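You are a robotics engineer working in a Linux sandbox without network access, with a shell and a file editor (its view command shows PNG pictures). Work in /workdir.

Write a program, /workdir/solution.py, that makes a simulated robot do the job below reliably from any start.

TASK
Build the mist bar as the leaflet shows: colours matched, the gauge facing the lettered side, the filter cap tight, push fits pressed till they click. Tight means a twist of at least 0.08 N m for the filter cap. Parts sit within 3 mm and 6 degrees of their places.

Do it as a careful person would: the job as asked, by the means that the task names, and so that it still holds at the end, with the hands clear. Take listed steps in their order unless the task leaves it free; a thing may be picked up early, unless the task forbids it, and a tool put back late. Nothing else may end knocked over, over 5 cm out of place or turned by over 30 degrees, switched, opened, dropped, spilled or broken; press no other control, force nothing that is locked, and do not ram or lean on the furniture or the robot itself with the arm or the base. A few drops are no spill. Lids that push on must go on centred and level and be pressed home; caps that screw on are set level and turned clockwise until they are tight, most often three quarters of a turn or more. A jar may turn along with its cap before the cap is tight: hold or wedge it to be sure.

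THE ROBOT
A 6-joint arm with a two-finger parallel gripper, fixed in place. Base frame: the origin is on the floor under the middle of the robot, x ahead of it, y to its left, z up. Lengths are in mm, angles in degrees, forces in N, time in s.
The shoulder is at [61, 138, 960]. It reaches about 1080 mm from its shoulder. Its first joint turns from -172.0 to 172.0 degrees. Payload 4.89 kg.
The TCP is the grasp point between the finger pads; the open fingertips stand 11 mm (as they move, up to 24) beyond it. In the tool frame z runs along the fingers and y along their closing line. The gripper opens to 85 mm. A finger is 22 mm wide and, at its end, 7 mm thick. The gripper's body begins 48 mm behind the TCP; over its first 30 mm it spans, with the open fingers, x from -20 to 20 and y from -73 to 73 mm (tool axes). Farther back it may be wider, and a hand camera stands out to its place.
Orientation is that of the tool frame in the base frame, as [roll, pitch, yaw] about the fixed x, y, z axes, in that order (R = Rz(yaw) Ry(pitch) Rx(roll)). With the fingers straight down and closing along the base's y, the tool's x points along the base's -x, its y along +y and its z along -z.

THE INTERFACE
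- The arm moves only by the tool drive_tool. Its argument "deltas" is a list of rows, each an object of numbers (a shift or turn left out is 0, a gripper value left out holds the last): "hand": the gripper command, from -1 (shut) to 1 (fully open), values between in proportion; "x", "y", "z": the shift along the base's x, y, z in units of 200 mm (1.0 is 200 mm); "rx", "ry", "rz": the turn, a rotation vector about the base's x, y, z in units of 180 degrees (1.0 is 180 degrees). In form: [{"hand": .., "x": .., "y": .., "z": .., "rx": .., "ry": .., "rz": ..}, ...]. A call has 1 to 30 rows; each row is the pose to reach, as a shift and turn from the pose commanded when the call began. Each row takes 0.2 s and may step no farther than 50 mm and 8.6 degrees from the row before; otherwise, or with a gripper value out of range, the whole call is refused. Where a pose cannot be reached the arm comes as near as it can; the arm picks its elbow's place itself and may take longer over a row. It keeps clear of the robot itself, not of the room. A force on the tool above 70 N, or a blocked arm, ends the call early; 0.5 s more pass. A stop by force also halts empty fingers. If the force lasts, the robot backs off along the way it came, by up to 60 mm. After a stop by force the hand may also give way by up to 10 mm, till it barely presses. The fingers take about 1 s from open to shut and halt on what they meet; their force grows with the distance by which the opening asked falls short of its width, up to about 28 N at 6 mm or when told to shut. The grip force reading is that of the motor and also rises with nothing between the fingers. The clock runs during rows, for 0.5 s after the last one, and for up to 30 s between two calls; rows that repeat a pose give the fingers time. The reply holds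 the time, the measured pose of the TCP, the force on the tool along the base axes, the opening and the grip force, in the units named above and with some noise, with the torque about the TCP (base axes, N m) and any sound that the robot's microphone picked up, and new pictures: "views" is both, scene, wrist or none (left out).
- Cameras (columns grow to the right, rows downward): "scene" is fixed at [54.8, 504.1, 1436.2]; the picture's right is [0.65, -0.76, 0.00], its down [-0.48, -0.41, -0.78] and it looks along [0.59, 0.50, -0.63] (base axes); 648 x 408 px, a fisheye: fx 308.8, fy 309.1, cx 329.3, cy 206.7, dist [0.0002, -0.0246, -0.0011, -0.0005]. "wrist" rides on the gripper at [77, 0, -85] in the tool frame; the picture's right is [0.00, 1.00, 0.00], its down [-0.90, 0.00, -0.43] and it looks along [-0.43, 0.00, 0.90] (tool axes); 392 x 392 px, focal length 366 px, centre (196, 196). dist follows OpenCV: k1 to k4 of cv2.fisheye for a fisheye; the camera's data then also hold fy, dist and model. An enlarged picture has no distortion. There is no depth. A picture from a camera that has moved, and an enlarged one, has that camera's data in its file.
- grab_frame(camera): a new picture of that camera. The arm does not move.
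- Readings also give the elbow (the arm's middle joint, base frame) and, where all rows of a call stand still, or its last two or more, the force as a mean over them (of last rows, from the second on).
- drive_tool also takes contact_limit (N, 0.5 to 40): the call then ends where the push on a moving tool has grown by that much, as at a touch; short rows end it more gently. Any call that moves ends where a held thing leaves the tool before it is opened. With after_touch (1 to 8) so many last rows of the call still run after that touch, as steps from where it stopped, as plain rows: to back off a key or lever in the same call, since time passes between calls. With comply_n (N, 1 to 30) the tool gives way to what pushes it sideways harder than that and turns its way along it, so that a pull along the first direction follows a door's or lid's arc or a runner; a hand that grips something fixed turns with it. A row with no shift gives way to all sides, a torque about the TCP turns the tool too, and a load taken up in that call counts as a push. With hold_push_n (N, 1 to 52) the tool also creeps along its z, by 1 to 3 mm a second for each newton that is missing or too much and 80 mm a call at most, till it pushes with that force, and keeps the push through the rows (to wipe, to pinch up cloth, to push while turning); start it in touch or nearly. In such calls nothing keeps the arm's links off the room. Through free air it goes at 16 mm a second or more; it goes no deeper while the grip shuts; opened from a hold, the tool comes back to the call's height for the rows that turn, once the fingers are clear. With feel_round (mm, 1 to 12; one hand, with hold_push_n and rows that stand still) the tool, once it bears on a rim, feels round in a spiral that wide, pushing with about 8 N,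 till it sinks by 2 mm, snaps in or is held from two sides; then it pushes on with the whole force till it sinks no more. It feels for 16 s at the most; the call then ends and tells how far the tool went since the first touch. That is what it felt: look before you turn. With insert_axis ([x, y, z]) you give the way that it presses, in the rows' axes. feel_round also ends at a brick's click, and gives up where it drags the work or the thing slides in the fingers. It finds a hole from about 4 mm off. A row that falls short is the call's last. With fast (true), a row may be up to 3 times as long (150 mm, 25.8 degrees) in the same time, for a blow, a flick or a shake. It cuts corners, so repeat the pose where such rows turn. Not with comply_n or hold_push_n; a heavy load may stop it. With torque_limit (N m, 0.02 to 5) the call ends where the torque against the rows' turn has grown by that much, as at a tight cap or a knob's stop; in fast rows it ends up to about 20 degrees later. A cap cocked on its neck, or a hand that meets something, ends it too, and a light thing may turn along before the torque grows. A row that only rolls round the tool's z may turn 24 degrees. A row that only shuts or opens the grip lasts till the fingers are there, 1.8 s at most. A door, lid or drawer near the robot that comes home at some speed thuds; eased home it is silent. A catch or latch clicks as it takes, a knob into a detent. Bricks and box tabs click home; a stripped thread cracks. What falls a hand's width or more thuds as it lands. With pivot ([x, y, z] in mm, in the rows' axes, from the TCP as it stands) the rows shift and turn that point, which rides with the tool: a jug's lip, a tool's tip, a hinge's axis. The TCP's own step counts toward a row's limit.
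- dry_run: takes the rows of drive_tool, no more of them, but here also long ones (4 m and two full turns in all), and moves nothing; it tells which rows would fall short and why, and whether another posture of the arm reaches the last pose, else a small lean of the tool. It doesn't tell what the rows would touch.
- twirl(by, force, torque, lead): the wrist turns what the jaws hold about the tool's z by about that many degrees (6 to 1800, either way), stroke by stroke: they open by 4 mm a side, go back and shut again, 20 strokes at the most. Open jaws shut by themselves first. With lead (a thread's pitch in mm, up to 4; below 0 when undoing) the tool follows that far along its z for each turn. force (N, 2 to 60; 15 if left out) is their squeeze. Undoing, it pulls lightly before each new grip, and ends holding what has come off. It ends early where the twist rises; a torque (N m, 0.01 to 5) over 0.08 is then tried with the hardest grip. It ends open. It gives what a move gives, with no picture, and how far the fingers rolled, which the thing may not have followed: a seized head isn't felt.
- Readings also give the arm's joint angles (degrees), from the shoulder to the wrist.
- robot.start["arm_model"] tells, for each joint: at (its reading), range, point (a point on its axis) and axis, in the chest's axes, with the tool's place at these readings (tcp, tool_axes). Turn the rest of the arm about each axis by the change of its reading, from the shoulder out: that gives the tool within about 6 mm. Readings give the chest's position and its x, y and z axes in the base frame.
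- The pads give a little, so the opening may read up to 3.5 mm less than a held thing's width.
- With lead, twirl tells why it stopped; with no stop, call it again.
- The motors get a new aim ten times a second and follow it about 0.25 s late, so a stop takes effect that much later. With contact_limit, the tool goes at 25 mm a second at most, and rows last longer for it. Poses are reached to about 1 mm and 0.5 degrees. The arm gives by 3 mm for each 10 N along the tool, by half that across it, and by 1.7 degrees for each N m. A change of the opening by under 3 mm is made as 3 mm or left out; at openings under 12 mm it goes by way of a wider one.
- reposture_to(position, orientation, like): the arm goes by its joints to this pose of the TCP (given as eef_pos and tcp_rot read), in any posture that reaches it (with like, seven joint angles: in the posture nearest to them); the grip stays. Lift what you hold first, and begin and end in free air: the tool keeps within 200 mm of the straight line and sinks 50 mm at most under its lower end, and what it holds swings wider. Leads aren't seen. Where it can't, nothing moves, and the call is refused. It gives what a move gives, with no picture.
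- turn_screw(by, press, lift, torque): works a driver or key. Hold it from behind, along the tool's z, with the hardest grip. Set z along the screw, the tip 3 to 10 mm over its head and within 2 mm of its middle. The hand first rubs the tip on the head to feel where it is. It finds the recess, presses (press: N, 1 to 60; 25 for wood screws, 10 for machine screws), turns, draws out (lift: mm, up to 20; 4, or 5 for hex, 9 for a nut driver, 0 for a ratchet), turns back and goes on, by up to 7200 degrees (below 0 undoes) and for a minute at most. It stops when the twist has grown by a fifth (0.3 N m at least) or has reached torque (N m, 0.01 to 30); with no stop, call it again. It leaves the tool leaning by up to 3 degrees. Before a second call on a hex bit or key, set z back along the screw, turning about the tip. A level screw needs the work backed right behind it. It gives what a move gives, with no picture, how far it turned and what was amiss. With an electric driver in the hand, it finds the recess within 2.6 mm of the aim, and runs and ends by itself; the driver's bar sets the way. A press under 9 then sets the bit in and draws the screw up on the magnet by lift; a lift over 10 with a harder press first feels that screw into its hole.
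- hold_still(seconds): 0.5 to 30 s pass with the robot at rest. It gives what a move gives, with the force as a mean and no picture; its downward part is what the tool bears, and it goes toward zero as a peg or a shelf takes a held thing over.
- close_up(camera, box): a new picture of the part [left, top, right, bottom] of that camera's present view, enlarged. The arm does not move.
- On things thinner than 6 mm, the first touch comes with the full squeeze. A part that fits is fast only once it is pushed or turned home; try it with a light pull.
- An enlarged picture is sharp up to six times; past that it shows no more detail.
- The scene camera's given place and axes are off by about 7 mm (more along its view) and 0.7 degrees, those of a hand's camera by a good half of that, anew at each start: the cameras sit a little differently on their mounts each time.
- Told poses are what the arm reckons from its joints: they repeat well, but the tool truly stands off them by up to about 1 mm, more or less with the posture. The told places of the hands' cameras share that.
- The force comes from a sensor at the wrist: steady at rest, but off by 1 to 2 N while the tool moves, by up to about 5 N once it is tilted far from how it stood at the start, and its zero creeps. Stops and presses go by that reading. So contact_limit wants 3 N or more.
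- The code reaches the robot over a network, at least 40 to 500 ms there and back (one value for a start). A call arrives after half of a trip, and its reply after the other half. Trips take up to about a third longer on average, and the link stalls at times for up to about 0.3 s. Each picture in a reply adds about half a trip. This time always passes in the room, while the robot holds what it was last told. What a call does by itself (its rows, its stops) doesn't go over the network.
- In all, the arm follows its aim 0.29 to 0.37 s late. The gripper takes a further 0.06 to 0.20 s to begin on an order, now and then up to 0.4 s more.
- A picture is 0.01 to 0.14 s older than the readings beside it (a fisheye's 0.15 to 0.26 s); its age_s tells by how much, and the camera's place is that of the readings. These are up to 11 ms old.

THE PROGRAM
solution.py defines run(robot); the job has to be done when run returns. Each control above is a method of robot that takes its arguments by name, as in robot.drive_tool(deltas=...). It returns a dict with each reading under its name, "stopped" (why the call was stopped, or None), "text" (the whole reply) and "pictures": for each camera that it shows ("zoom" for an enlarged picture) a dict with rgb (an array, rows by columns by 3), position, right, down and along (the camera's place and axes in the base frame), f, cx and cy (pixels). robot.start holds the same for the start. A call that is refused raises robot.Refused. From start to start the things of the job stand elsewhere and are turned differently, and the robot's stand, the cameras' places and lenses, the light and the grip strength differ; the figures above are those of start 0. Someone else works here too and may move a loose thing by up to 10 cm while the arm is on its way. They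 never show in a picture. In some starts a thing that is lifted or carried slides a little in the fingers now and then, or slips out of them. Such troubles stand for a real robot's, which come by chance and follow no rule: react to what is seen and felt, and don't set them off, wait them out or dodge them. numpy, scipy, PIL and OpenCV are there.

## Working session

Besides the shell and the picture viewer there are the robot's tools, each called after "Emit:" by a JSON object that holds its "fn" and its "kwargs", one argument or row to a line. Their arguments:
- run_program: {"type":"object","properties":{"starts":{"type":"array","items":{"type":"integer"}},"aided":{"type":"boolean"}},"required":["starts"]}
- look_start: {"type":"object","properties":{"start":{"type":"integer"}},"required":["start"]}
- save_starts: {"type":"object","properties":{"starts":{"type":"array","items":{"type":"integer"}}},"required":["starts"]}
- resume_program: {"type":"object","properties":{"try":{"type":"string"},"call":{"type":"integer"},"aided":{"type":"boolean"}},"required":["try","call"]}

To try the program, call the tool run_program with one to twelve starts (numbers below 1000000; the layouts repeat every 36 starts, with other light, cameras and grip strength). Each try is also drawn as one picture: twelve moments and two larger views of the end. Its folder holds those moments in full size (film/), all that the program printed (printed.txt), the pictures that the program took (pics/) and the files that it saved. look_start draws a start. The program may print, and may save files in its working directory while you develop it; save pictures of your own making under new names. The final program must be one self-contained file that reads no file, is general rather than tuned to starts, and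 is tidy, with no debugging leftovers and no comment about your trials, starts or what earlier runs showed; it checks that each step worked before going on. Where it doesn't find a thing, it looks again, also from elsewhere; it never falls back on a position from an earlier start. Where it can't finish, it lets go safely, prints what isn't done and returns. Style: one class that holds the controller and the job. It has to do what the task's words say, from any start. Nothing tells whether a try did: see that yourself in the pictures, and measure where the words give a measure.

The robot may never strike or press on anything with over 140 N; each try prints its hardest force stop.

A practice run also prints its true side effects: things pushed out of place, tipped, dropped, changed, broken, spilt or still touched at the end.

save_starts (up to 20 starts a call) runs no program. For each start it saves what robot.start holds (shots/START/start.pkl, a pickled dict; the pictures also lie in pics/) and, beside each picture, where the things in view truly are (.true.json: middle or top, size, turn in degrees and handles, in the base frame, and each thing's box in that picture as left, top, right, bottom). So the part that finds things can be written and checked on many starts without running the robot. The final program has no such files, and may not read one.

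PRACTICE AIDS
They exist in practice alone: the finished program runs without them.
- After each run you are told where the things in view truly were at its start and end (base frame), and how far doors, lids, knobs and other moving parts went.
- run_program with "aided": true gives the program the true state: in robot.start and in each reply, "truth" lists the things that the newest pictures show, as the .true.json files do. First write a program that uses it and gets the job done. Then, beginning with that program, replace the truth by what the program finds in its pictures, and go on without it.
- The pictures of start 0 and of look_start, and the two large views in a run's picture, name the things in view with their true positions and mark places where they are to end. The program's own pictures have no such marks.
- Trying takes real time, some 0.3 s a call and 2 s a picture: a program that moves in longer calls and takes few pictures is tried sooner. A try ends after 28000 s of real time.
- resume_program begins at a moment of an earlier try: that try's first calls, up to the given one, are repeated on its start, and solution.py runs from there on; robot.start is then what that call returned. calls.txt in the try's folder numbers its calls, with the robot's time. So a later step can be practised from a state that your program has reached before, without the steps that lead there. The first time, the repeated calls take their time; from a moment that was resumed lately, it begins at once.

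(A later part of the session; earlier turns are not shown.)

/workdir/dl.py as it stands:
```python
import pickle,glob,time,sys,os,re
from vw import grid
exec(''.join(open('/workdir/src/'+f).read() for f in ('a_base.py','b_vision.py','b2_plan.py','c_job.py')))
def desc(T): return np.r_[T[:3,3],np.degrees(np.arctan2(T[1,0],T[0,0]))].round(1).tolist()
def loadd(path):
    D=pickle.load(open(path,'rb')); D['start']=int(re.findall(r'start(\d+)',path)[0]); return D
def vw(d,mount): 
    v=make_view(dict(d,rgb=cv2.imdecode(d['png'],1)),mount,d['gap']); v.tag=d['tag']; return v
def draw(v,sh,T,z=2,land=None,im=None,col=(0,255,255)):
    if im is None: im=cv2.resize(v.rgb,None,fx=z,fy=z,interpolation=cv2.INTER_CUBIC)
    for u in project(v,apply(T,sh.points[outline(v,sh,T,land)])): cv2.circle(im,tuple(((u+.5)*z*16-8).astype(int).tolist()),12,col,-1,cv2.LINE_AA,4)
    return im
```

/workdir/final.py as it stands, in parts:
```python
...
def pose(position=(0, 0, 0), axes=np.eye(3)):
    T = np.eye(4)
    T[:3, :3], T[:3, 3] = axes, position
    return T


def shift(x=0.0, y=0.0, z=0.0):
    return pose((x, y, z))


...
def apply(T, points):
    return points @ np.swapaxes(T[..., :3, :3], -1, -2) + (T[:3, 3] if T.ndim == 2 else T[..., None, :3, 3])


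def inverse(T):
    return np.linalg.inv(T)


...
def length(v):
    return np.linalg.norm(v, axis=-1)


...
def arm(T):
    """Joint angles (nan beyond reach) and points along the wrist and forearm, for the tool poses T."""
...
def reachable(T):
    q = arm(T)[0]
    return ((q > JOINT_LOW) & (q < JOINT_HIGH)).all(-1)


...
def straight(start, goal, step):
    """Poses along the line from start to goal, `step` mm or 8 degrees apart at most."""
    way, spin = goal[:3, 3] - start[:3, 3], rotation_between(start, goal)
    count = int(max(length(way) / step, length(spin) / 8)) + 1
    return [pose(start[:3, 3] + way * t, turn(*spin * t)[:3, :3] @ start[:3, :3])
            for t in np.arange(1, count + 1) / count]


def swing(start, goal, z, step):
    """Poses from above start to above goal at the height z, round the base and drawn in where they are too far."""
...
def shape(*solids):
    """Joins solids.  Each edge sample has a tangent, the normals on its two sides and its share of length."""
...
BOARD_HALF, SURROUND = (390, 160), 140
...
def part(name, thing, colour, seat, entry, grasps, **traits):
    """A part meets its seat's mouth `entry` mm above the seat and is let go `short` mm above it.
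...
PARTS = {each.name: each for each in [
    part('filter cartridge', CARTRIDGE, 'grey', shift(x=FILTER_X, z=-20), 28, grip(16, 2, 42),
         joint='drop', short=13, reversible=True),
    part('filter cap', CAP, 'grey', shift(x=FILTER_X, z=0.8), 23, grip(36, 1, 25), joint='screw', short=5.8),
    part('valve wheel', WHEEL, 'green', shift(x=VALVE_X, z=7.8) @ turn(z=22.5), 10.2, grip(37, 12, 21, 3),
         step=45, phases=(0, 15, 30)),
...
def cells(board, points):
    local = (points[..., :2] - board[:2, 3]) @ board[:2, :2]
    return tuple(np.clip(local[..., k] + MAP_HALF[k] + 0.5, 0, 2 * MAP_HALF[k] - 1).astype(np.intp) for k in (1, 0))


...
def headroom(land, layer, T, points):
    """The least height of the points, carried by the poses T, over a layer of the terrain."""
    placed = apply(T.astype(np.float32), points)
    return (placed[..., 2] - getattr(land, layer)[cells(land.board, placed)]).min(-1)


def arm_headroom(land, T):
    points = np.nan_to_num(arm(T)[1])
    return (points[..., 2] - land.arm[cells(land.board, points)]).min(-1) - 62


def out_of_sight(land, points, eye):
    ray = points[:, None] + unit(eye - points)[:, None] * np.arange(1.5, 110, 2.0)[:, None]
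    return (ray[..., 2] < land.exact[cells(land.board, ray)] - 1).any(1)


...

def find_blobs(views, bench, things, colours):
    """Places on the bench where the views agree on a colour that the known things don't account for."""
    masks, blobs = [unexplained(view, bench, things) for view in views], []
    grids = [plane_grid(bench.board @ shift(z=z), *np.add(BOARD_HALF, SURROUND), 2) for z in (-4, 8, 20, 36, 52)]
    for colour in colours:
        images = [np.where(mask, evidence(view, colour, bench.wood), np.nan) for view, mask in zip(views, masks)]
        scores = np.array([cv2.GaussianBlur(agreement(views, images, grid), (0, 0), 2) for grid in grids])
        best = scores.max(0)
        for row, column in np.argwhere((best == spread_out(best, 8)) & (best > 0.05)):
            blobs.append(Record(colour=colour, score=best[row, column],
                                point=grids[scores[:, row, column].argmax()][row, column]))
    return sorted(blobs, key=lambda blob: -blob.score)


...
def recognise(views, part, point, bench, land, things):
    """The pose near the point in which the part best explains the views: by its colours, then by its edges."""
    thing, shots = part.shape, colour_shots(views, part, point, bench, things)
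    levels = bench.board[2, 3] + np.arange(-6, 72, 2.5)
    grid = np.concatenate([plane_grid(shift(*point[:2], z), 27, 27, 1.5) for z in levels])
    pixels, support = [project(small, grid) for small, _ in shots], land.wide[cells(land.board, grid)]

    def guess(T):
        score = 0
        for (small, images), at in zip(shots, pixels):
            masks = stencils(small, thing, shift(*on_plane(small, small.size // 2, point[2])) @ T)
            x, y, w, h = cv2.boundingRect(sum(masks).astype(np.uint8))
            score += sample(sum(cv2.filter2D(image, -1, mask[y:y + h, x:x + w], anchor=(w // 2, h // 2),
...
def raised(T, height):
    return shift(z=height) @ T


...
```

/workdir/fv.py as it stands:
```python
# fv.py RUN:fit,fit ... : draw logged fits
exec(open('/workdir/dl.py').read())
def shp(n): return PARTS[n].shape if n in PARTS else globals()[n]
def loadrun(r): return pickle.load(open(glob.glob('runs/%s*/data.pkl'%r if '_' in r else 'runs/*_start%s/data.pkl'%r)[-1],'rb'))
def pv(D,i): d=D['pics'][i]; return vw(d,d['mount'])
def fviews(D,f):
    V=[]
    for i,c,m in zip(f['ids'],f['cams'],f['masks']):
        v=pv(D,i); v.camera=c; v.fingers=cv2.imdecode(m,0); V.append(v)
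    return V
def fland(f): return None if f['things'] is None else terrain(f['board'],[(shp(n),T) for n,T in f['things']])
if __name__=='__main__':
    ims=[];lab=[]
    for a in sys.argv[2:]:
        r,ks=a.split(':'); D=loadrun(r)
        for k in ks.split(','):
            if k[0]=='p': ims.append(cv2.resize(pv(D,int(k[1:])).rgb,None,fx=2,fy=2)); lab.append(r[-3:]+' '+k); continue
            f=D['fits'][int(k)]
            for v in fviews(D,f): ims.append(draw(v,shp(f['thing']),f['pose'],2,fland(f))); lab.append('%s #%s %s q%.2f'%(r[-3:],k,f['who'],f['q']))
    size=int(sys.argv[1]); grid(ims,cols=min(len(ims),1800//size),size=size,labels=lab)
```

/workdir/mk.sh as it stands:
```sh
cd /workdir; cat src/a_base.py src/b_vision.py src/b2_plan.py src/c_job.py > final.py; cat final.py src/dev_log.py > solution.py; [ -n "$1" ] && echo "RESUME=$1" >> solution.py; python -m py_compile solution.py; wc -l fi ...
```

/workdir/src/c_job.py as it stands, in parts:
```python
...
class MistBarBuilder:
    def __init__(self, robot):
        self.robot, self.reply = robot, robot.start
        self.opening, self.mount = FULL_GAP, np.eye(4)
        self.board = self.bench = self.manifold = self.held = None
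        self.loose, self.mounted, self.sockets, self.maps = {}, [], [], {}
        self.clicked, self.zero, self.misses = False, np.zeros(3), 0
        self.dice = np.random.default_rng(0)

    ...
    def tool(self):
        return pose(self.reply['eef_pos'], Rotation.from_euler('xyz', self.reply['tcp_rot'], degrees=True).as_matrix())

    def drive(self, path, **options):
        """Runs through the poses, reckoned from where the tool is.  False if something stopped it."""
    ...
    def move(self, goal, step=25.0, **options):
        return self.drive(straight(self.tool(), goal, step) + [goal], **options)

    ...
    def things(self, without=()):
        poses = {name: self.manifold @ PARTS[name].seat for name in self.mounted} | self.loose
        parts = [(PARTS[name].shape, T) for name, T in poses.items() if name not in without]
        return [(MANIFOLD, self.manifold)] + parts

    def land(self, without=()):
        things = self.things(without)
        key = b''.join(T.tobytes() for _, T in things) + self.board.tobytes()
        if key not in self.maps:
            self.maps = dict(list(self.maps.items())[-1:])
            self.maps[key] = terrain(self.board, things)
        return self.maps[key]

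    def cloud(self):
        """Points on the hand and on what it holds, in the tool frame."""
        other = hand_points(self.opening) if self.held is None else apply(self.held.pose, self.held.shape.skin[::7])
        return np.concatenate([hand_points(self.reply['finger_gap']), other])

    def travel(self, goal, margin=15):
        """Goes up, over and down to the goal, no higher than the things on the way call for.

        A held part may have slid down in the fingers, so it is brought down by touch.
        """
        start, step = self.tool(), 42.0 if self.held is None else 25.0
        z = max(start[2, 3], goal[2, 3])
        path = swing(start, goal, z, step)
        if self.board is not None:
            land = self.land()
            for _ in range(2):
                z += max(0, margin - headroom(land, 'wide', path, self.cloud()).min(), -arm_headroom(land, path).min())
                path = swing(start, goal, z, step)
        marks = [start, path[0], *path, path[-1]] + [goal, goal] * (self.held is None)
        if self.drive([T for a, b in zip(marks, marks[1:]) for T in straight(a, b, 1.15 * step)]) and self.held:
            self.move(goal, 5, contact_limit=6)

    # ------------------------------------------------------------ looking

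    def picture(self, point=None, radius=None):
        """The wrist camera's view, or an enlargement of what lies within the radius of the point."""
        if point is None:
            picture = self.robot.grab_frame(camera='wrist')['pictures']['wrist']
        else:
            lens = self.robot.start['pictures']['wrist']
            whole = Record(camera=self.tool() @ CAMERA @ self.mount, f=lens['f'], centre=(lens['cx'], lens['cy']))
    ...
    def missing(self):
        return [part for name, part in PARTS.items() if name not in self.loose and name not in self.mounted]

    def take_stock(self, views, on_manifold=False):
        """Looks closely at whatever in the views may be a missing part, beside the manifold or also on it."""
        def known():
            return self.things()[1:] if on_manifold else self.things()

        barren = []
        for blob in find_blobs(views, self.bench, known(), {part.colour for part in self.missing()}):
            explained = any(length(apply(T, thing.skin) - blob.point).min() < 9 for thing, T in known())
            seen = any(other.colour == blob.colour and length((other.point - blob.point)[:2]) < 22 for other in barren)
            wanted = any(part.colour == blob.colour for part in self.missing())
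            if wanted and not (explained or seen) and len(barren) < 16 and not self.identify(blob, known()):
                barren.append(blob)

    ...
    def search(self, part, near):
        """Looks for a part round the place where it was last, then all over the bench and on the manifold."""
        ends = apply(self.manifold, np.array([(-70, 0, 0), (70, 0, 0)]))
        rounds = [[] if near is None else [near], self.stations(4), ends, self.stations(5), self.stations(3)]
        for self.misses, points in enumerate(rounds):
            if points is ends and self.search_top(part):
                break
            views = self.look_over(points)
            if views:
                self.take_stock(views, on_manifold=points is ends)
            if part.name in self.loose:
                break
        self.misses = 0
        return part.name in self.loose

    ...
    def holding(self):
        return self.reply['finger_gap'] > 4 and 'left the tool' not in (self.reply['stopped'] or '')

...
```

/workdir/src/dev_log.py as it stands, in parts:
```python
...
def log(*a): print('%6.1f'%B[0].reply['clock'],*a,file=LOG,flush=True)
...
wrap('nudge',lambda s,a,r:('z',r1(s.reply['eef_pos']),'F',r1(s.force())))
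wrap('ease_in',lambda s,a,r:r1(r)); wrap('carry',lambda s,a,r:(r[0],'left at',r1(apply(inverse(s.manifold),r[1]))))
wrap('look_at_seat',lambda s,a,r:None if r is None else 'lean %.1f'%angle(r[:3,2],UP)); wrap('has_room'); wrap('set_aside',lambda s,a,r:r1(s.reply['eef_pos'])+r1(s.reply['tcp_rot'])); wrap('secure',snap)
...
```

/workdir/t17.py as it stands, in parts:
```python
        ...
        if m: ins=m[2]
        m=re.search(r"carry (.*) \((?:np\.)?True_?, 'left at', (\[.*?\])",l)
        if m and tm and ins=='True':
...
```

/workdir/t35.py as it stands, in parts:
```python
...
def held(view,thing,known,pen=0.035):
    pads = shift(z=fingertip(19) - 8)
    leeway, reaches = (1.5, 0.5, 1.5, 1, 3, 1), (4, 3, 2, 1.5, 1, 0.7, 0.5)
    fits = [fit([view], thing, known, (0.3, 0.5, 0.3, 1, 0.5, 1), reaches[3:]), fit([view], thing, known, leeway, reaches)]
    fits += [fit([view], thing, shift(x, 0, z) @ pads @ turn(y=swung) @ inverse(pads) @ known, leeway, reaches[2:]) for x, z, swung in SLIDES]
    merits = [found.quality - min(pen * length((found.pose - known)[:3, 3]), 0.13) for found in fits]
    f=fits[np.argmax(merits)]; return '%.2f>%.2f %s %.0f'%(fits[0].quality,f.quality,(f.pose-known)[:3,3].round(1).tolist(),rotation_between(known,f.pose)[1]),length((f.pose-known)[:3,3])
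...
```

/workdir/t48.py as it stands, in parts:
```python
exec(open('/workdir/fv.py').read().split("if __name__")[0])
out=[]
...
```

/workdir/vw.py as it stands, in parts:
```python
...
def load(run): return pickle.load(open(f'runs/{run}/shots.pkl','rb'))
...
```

```bash
cd /workdir && cat > t49.py <<'E'
exec(open('/workdir/fv.py').read().split("if __name__")[0])
import re
for path in sorted(glob.glob('runs/0[234]*_start*/log.txt')):
    L=open(path).read().splitlines()
    if not any('left the tool' in l for l in L): continue
    try: D=pickle.load(open(path.replace('log.txt','data.pkl'),'rb'))
    except Exception: continue
    S=list(D['states'].values())[-1]; M,Bd=S['manifold'],S['board']
    for i,l in enumerate(L):
        if 'left the tool' not in l: continue
        c=next((x for x in L[i:i+6] if 'left at' in x),None)
        if not c: continue
        name=re.search(r'carry (.*) \(',c).group(1); p=apply(M,np.array(eval(c.split("'left at', ")[1][:-1])))
        t=float(l[:6]); f=next((f for f in D['fits'] if f['who']=='pick' and f['clock']>t),None)
        pb=apply(inverse(Bd),p); out='%s %-16s row %s drop at %s'%(path[5:-8],name,re.search(r'row (\d+)',l).group(1),np.round(pb).astype(int))
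        if f is not None and f['thing'].split()[-1]==name.split()[-1]:
            q=apply(inverse(Bd),apply(f['pose'],PARTS[name].shape.centre)); out+=' found %s rolled %d'%(np.round(q).astype(int),length((q-pb)[:2]))
        if 'bench' in S: out+=' near edge y %d'%apply(inverse(Bd),S['bench'].corners)[:,1].min()
        print(out)
E
python t49.py 2>&1 | cut -c1-170
```

```text
020_start242 red riser        row 16 drop at [-100  -29   81] found [-182  -25    7] rolled 82 near edge y -231
020_start243 red riser        row 9 drop at [203  16  79] found [170  60   8] rolled 55 near edge y -214
020_start243 red riser        row 5 drop at [178   2  62] found [223   0   7] rolled 44 near edge y -214
025_start3027 red nozzle       row 5 drop at [171  96  98] found [200  93  10] rolled 29 near edge y -257
030_start3050 blue riser       row 25 drop at [-50 -11  96] found [-50 -11  61] rolled 0 near edge y -225
030_start3051 filter cartridge row 7 drop at [-310 -101   87] found [-359 -128   22] rolled 55 near edge y -212
030_start3051 filter cartridge row 4 drop at [-347 -122   87] found [-360 -127   22] rolled 14 near edge y -212
030_start3051 blue riser       row 11 drop at [165 -11  95] found [216 -13  38] rolled 50 near edge y -212
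032_start3055 blue nozzle      row 7 drop at [169 -95 123] found [183 -90   9] rolled 14 near edge y -262
032_start3059 blue riser       row 14 drop at [-308  -55  146] found [-74 -13  44] rolled 237 near edge y -264
032_start3063 red nozzle       row 6 drop at [ 51 -86 101] found [ 59 -85   9] rolled 8 near edge y -263
033_start3059 blue riser       row 6 drop at [251 -17  94] found [303 -29  38] rolled 53 near edge y -264
034_start3067 blue riser       row 5 drop at [284 -24  94] found [347 -31  42] rolled 63 near edge y -238
034_start3067 blue riser       row 4 drop at [318 -25  94] found [386 -43   7] rolled 70 near edge y -238
034_start3071 red riser        row 5 drop at [162 -89  82] found [154 -94   7] rolled 9 near edge y -210
034_start3072 gauge            row 10 drop at [-343  -47   41] found [-347  -31    9] rolled 17 near edge y -249
036_start3079 red nozzle       row 15 drop at [161 -43 128] found [165 -89   9] rolled 46 near edge y -263
036_start3081 yellow nozzle    row 13 drop at [-215 -104   40] near edge y -255
037_start3081 yellow nozzle    row 3 drop at [-175  -40   41] found [-169  -46    9] rolled 9 near edge y -255
039_start3083 yellow riser     row 10 drop at [114  -9  88] found [169 -13  32] rolled 55 near edge y -215
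039_start3089 red riser        row 16 drop at [ -8 -40  81] found [  69 -136    7] rolled 122 near edge y -212
039_start3089 blue riser       row 10 drop at [182   9  94] found [238  -3  38] rolled 57 near edge y -212
039_start3091 red riser        row 9 drop at [137 -77  83] found [146 -58   7] rolled 21 near edge y -256
040_start3094 gauge            row 7 drop at [-285 -144  170] near edge y -219
040_start3095 red nozzle       row 8 drop at [242 -38  42] found [214   2  10] rolled 48 near edge y -264
040_start3095 red nozzle       row 18 drop at [-101    0  117] near edge y -264
```

```bash
cd /workdir && python - <<'E'
p='src/c_job.py'; s=open(p).read()
old=s[s.index("    def travel(self, goal, margin=15):"):s.index("    # ------------------------------------------------------------ looking")]
new='''    def travel(self, goal, margin=15):
        """Goes up, over and down to the goal, no higher than the things on the way call for.

        A held part may have slid down in the fingers, so it is given more room and is brought down by touch.
        """
        start, step = self.tool(), 42.0 if self.held is None else 25.0
        z = max(start[2, 3], goal[2, 3])
        path = swing(start, goal, z, step)
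        if self.board is not None:
            for _ in range(2):
                z += max(0, -spare_height(self.land(), path, self.cloud(), margin).min())
                path = swing(start, goal, z, step)
        if self.held is not None:
            load = apply(self.held.pose, self.held.shape.centre)
            path = low_road(self.land(), start, path, goal, self.cloud(), max(margin, 33), load)
        marks = [start, path[0], *path, path[-1]] + [goal, goal] * (self.held is None)
        if self.drive([T for a, b in zip(marks, marks[1:]) for T in straight(a, b, 1.15 * step)]) and self.held:
            self.move(goal, 5, contact_limit=6)

'''
s=s.replace(old,new)
old=s[s.index("    def take_stock(self"):s.index("            explained = any(")]
new='''    def take_stock(self, views, on_top=None):
        """Looks closely at whatever in the views may be a missing part.

        A part of the colour `on_top` is also sought on the manifold and on parts of other colours.
        """
        def known():
            others = [name for name, part in PARTS.items() if part.colour != on_top]
            return self.things(others)[1:] if on_top else self.things()

        barren, colours = [], {on_top} if on_top else {part.colour for part in self.missing()}
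        for blob in find_blobs(views, self.bench, known(), colours, (-4, 8, 20, 36, 52) + (68, 84) * bool(on_top)):
'''
s=s.replace(old,new)
s=s.replace("self.take_stock(views, on_manifold=points is ends)","self.take_stock(views, part.colour if points is ends else None)")
open(p,'w').write(s)

p='src/b_vision.py'; s=open(p).read()
s=s.replace('''def find_blobs(views, bench, things, colours):
    """Places on the bench where the views agree on a colour that the known things don't account for."""''','''def find_blobs(views, bench, things, colours, heights):
    """Places at these heights over the bench where the views agree on a colour that no known thing accounts for."""''')
s=s.replace("2) for z in (-4, 8, 20, 36, 52)]","2) for z in heights]")
s=s.replace("    levels = bench.board[2, 3] + np.arange(-6, 72, 2.5)\n","    levels = np.arange(bench.board[2, 3] - 6, max(bench.board[2, 3] + 72, point[2] + 25), 2.5)\n")
s=s.replace('''def out_of_sight(land''','''def spare_height(land, path, cloud, margin):
    """How much lower each pose of the path could be."""
    return np.minimum(headroom(land, 'wide', path, cloud) - margin, arm_headroom(land, path))


def low_road(land, start, high_road, goal, cloud, margin, load):
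    """Bends and lowers a path so that the load, a point in the tool frame, stays low and over the open board."""
    best = Record(risk=np.inf, path=high_road)
    for bend in range(-150, 151, 50):
        via = shift(*bend * land.board[:3, 1]) @ high_road[len(high_road) // 2]
        path = np.concatenate([swing(start, via, via[2, 3], 25), swing(via, goal, via[2, 3], 25)[1:]])
        z = np.r_[start[2, 3], path[:, 2, 3] - spare_height(land, path, cloud, margin), goal[2, 3]]
        z = np.max([z[:-2], z[1:-1], z[2:]], 0)
        path[:, 2, 3] = np.minimum(np.maximum.accumulate(z), np.maximum.accumulate(z[::-1])[::-1])
        points = apply(path, load[None])[:, 0]
        inside = (BOARD_HALF - abs(apply(inverse(land.board), points)[:, :2])).min(1)
        fall, clutter = (height - land.board[2, 3] for height in (points[:, 2], land.arm[cells(land.board, points)]))
        risk = (fall * (1 + np.maximum(60 - inside, 0) / 30) + 2 * np.maximum(clutter, 0)).sum()
        if risk < best.risk and reachable(path).all():
            best = Record(risk=risk, path=path)
    return best.path


def out_of_sight(land''')
open(p,'w').write(s)
E
sh mk.sh; awk 'length>120' final.py; cat dl.py | head -40
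```

```text
1658 final.py
import pickle,glob,time,sys,os,re
from vw import grid
exec(''.join(open('/workdir/src/'+f).read() for f in ('a_base.py','b_vision.py','b2_plan.py','c_job.py')))
def desc(T): return np.r_[T[:3,3],np.degrees(np.arctan2(T[1,0],T[0,0]))].round(1).tolist()
def loadd(path):
    D=pickle.load(open(path,'rb')); D['start']=int(re.findall(r'start(\d+)',path)[0]); return D
def vw(d,mount): 
    v=make_view(dict(d,rgb=cv2.imdecode(d['png'],1)),mount,d['gap']); v.tag=d['tag']; return v
def draw(v,sh,T,z=2,land=None,im=None,col=(0,255,255)):
    if im is None: im=cv2.resize(v.rgb,None,fx=z,fy=z,interpolation=cv2.INTER_CUBIC)
    for u in project(v,apply(T,sh.points[outline(v,sh,T,land)])): cv2.circle(im,tuple(((u+.5)*z*16-8).astype(int).tolist()),12,col,-1,cv2.LINE_AA,4)
    return im
```

```bash
cd /workdir && cat > t50.py <<'E'
exec(open('/workdir/fv.py').read().split("if __name__")[0])
class R: start={}
ims=[];lab=[]
for r in sys.argv[1:]:
    D=loadrun(r); S=list(D['states'].values())[0]
    b=MistBarBuilder(R); vars(b).update({k:(dict(v) if isinstance(v,dict) else list(v) if isinstance(v,list) else v) for k,v in S.items()})
    land=b.land(); im=np.clip((land.exact-b.board[2,3]+12)*3+40,0,255).astype(np.uint8); im=cv2.cvtColor(im,cv2.COLOR_GRAY2RGB)
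    prof=np.zeros((300,im.shape[1],3),np.uint8); x0=0
    for n,part in enumerate(PARTS.values()):
        if part.name not in b.loose: continue
        col=tuple(int(c) for c in cv2.applyColorMap(np.uint8([[n*26]]),cv2.COLORMAP_HSV)[0,0])
        for hop in range(3):
            plan=b.plan(part,0)
            start=raised(plan.start.pose@plan.grasp.pose,32); del b.loose[part.name]
            b.held=Record(shape=part.shape,width=plan.grasp.width,pose=inverse(plan.grasp.pose)); b.reply={'finger_gap':plan.grasp.width}
            goal=raised(plan.end.pose@plan.grasp.pose,part.entry-part.short+12 if plan.on_manifold else 25)
            z=max(start[2,3],goal[2,3]); high=swing(start,goal,z,25)
            for _ in range(2):
                z+=max(0,-spare_height(b.land(),high,b.cloud(),15).min()); high=swing(start,goal,z,25)
            t=time.time(); load=apply(b.held.pose,part.shape.centre); path=low_road(b.land(),start,high,goal,b.cloud(),33,load); t=time.time()-t
            marks=[start,path[0],*path,path[-1]]; rows=np.array([T for a,c in zip(marks,marks[1:]) for T in straight(a,c,1.15*25)])
            marks=[start,high[0],*high,high[-1]]; rows0=np.array([T for a,c in zip(marks,marks[1:]) for T in straight(a,c,1.15*25)])
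            fine=np.array([T for a,c in zip(rows,rows[1:]) for T in straight(a,c,4)])
            q=arm(rows)[0]
            print(r,'%-16s'%part.name,'rows %d>%d'%(len(rows0),len(rows)),'same' if path is high else '    ','room %.0f'%headroom(b.land(),'exact',fine,b.cloud()).min(),'armroom %.0f'%arm_headroom(b.land(),fine).min(),'dq %.0f'%abs(np.diff(q,axis=0)).max(),'top %.0f>%.0f'%(high[:,2,3].max(),path[:,2,3].max()),'t %.2f'%t)
            P=apply(inverse(b.board)@rows,load[None])[:,0]; P0=apply(inverse(b.board)@rows0,load[None])[:,0]
            for p in P: cv2.circle(im,(int(p[0]+680),int(p[1]+360)),int(2+p[2]/25),col,-1)
            cv2.polylines(im,[np.int32(P0[:,:2]+(680,360))],False,col,1)
            cv2.polylines(prof,[np.int32(np.c_[x0+4*np.arange(len(P)),280-P[:,2]])],False,col,2); cv2.polylines(prof,[np.int32(np.c_[x0+4*np.arange(len(P0)),280-P0[:,2]])],False,(128,128,128),1); x0+=4*len(P)+10
            b.held=None
            if plan.final: break
            b.loose[part.name]=plan.end.pose
        b.mounted.append(part.name)
    ims.append(np.vstack([im[::-1][140:580,180:1180],cv2.resize(prof[60:],(1000,180))]))
cv2.imwrite('tmp/a.png',np.vstack([np.hstack(ims[k:k+2]) for k in range(0,len(ims),2)])[...,::-1])
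E
timeout 550 python t50.py 3094 3095 3099 3126 2>&1 | cut -c1-150
```

```text
3094 filter cartridge rows 8>9      room 33 armroom 200 dq 5 top 840>858 t 0.05
3094 filter cap       rows 11>13      room 33 armroom 177 dq 3 top 839>857 t 0.06
3094 valve wheel      rows 13>15      room 33 armroom 170 dq 7 top 843>861 t 0.06
3094 red riser        rows 24>25      room 33 armroom 102 dq 5 top 846>863 t 0.08
3094 yellow riser     rows 15>15      room 37 armroom 218 dq 2 top 844>862 t 0.06
3094 blue riser       rows 15>17      room 37 armroom 250 dq 3 top 854>872 t 0.07
3094 red nozzle       rows 27>27      room 33 armroom 63 dq 6 top 851>868 t 0.09
3094 yellow nozzle    rows 23>23      room 33 armroom 142 dq 4 top 792>793 t 0.06
3094 yellow nozzle    rows 22>24      room 33 armroom 123 dq 10 top 867>880 t 0.08
3094 blue nozzle      rows 19>20      room 33 armroom 202 dq 8 top 785>793 t 0.07
3094 blue nozzle      rows 22>23      room 34 armroom 136 dq 10 top 877>894 t 0.07
3094 gauge            rows 34>32      room 34 armroom 180 dq 8 top 918>908 t 0.07
3095 filter cartridge rows 8>8      room 37 armroom 234 dq 2 top 840>858 t 0.03
3095 filter cap       rows 17>17      room 33 armroom 221 dq 3 top 839>857 t 0.04
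3095 valve wheel      rows 21>23      room 33 armroom 170 dq 5 top 839>857 t 0.09
3095 red riser        rows 13>14      room 33 armroom 195 dq 4 top 791>808 t 0.04
3095 red riser        rows 27>26      room 34 armroom 116 dq 4 top 834>852 t 0.10
3095 yellow riser     rows 15>16      room 37 armroom 218 dq 4 top 844>862 t 0.04
3095 blue riser       rows 15>16      room 37 armroom 250 dq 5 top 854>872 t 0.09
3095 red nozzle       rows 24>23      room 33 armroom 123 dq 5 top 851>868 t 0.09
3095 yellow nozzle    rows 24>22      room 33 armroom 134 dq 9 top 863>875 t 0.05
3095 blue nozzle      rows 8>9      room 33 armroom 209 dq 5 top 792>807 t 0.03
3095 blue nozzle      rows 20>21      room 33 armroom 82 dq 14 top 873>891 t 0.07
3095 gauge            rows 31>30      room 34 armroom 152 dq 8 top 919>908 t 0.16
3095 gauge            rows 37>30      room 37 armroom 192 dq 11 top 849>860 t 0.06
3099 filter cartridge rows 12>12      room 33 armroom 221 dq 8 top 840>858 t 0.08
3099 filter cap       rows 18>18      room 33 armroom 208 dq 6 top 840>858 t 0.07
3099 valve wheel      rows 12>12      room 37 armroom 163 dq 5 top 837>855 t 0.08
3099 red riser        rows 15>16      room 33 armroom 169 dq 2 top 792>810 t 0.07
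3099 red riser        rows 24>23      room 33 armroom 109 dq 4 top 837>854 t 0.10
3099 yellow riser     rows 19>20      room 37 armroom 222 dq 5 top 881>862 t 0.23
3099 blue riser       rows 24>25      room 37 armroom 190 dq 6 top 903>872 t 0.15
3099 red nozzle       rows 16>21      room 33 armroom 160 dq 10 top 849>865 t 0.10
3099 red nozzle       rows 25>24      room 33 armroom 92 dq 11 top 850>868 t 0.11
3099 yellow nozzle    rows 10>10      room 33 armroom 222 dq 3 top 792>803 t 0.08
3099 yellow nozzle    rows 26>26      room 33 armroom 147 dq 5 top 861>878 t 0.11
3099 blue nozzle      rows 24>25      room 33 armroom 159 dq 7 top 876>888 t 0.12
3099 gauge            rows 27>27      room 33 armroom 113 dq 7 top 841>859 t 0.13
3126 filter cartridge rows 9>8      room 33 armroom 225 dq 4 top 841>859 t 0.06
3126 filter cap       rows 13>14      room 33 armroom 177 dq 6 top 840>858 t 0.08
3126 valve wheel      rows 16>16      room 33 armroom 195 dq 12 top 842>860 t 0.08
3126 red riser        rows 12>13      room 33 armroom 178 dq 4 top 799>805 t 0.08
3126 red riser        rows 25>26      room 34 armroom 76 dq 6 top 834>852 t 0.18
3126 yellow riser     rows 14>16      room 37 armroom 217 dq 2 top 845>863 t 0.11
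3126 blue riser       rows 17>18      room 37 armroom 196 dq 2 top 854>872 t 0.09
3126 red nozzle       rows 19>20      room 33 armroom 119 dq 13 top 849>864 t 0.09
3126 yellow nozzle    rows 29>29      room 33 armroom 128 dq 5 top 873>886 t 0.11
3126 blue nozzle      rows 27>27      room 33 armroom 158 dq 4 top 870>888 t 0.12
3126 gauge            rows 28>28      room 33 armroom 93 dq 11 top 857>831 t 0.13
3126 gauge            rows 15>17      room 37 armroom 160 dq 6 top 844>862 t 0.11
```

View /workdir/tmp/a.png

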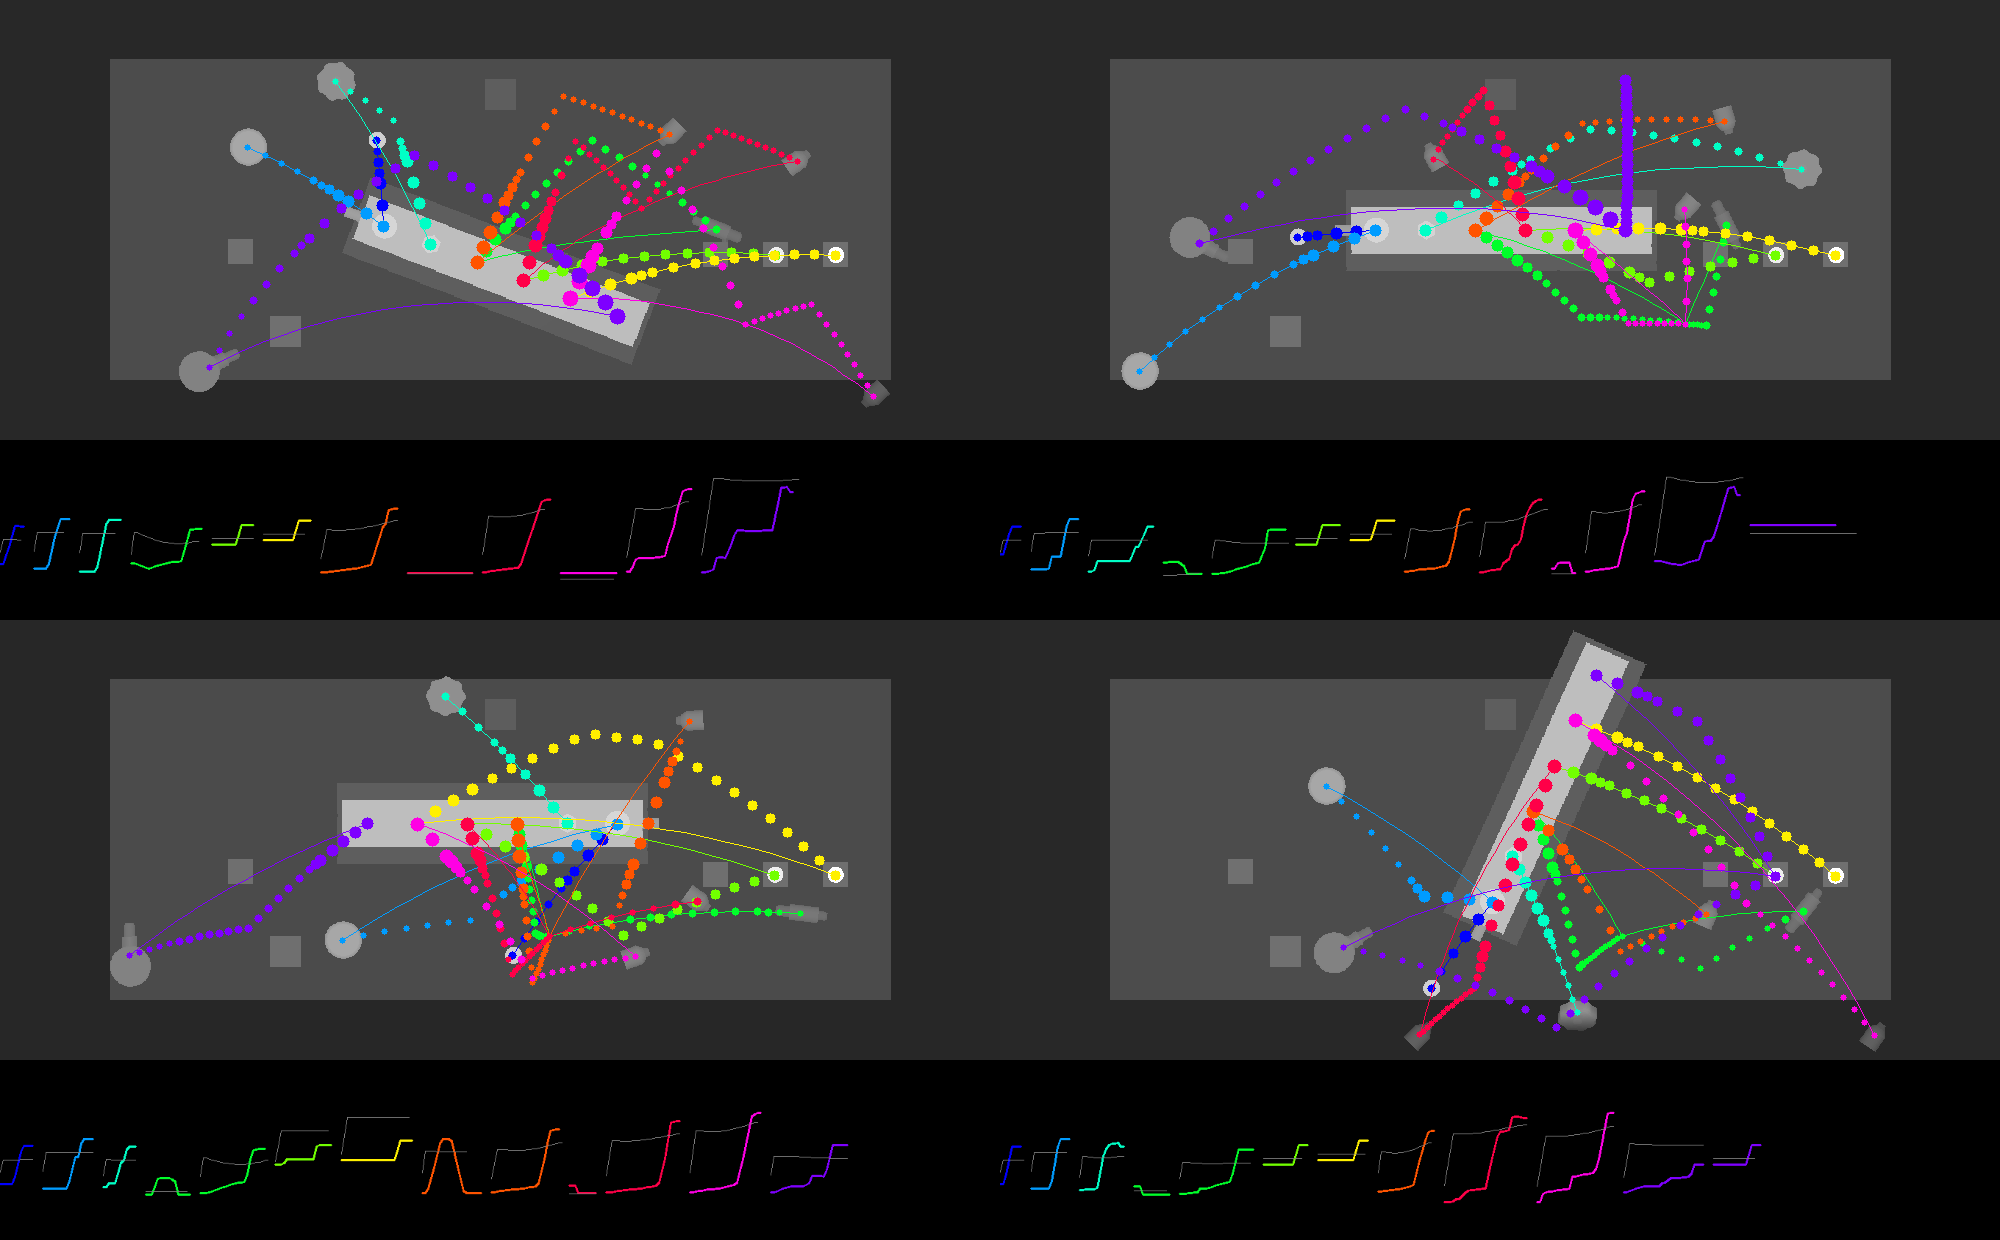

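```bash
cd /workdir && python - <<'E'
p='src/b_vision.py'; s=open(p).read()
s=s.replace("(1 + np.maximum(60 - inside, 0) / 30)","(1 + (np.maximum(70 - inside, 0) / 25) ** 2)")
open(p,'w').write(s)
E
timeout 550 python t50.py 3094 3095 3099 3126 > tmp/t50.txt 2>&1; grep -c same tmp/t50.txt; sh mk.sh "('/workdir/runs/040_start3095/data.pkl',298,366.2)"; awk 'length>120' final.py; python -c "
import json;print(json.load(open(sorted(__import__('glob').glob('runs/040_start3095/pics/*wrist.json'))[0])))" | cut -c1-400
```

```text
0
1658 final.py
{'position': [463.8, -172.6, 1157.2], 'right': [-0.0009, 1.0, 0.0003], 'down': [0.9027, 0.0006, 0.4302], 'along': [0.4302, 0.0007, -0.9027], 'f': 366.2, 'cx': 196.0, 'cy': 196.0, 'age_s': 0.015}
```

View /workdir/tmp/a.png

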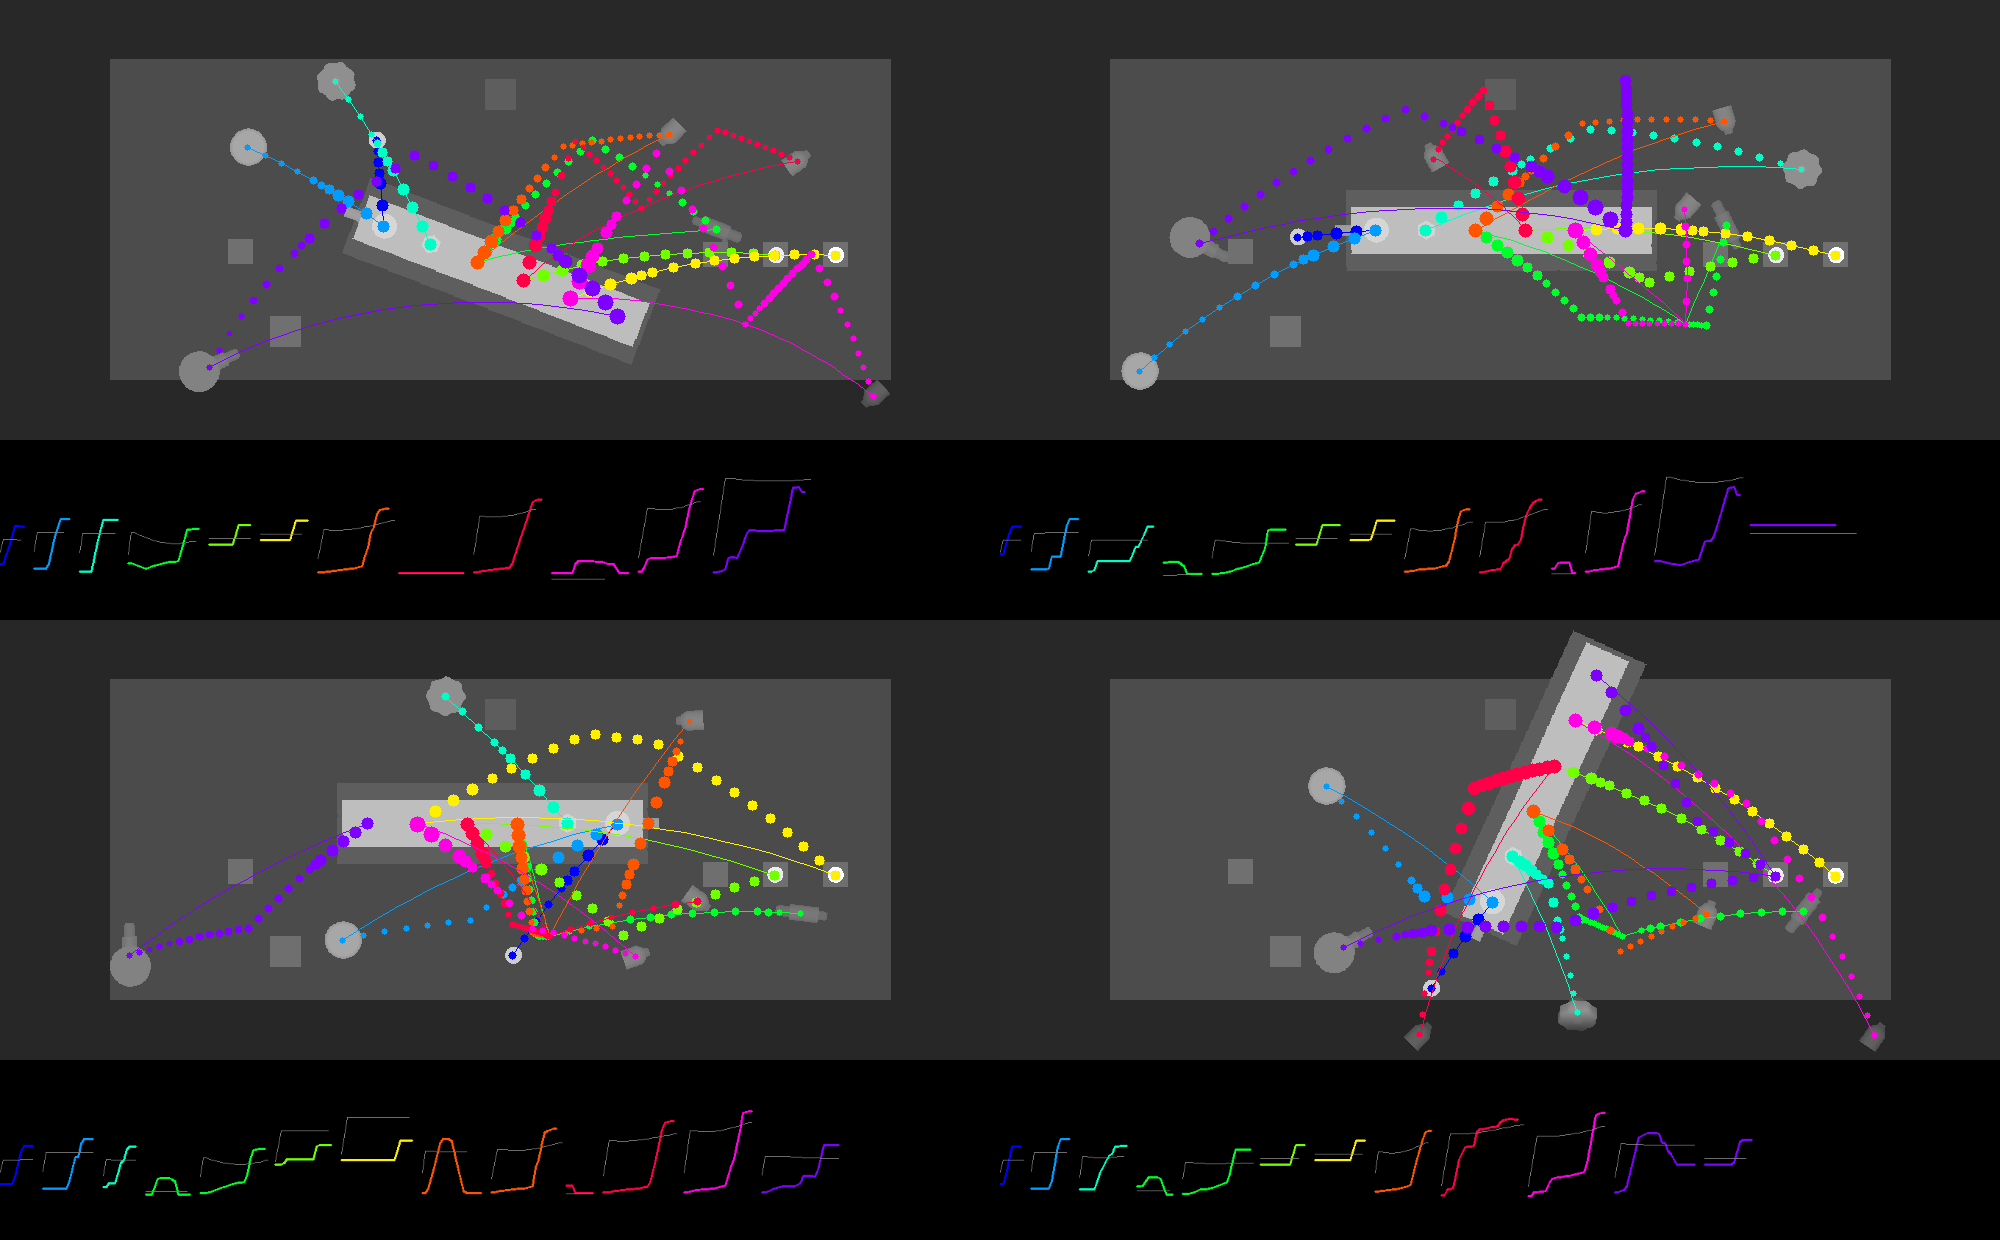

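Emit:
{"fn": "resume_program", "kwargs": {
  "try": "040_start3095",
  "call": 298
}}

```text
start 3095: the program ran to its end; ended at 1464 s after 199 calls; force stops 0; side effects: none; picture: runs/041_start3095/film.png
truly, at the start (base frame, mm): mist bar manifold middle [672.0, 396.0, 760.0], turned -47.0 degrees; filter cartridge middle [533.0, 537.0, 754.0], turned 168.0 degrees; riser pipe middle [832.0, 230.0, 739.0], turned 72.0 degrees; riser pipe middle [844.0, 174.0, 763.0], turned -47.0 degrees; riser pipe middle [885.0, 130.0, 769.0], turned -47.0 degrees; filter cap middle [327.0, 561.0, 747.0], turned 76.0 degrees; valve wheel middle [925.0, 213.0, 743.0], turned 81.0 degrees; pressure gauge middle [461.0, 604.0, 741.0], turned -166.0 degrees
truly, at the end (base frame, mm): mist bar manifold middle [672.0, 397.0, 760.0], turned -47.0 degrees; riser pipe middle [659.0, 411.0, 782.0], turned -171.0 degrees; mist nozzle middle [659.0, 411.0, 811.0], turned -52.0 degrees; riser pipe middle [693.0, 374.0, 788.0], turned -41.0 degrees; mist nozzle middle [693.0, 374.0, 823.0], turned -102.0 degrees; riser pipe middle [727.0, 338.0, 794.0], turned -41.0 degrees; mist nozzle middle [727.0, 338.0, 835.0], turned -62.0 degrees; filter cap middle [590.0, 484.0, 786.0], turned 41.0 degrees; valve wheel middle [625.0, 448.0, 789.0], turned 43.0 degrees; pressure gauge middle [761.0, 301.0, 788.0], turned -47.0 degrees; mist bar board middle [683.0, 399.0, 732.0], turned -47.0 degrees
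truly, parts that move: saucers drawer slides from 0 (shut) to 270 (open) mm: 0 at the start, 0 to 0 on the way, 0 at the end
The mist bar is built.
```

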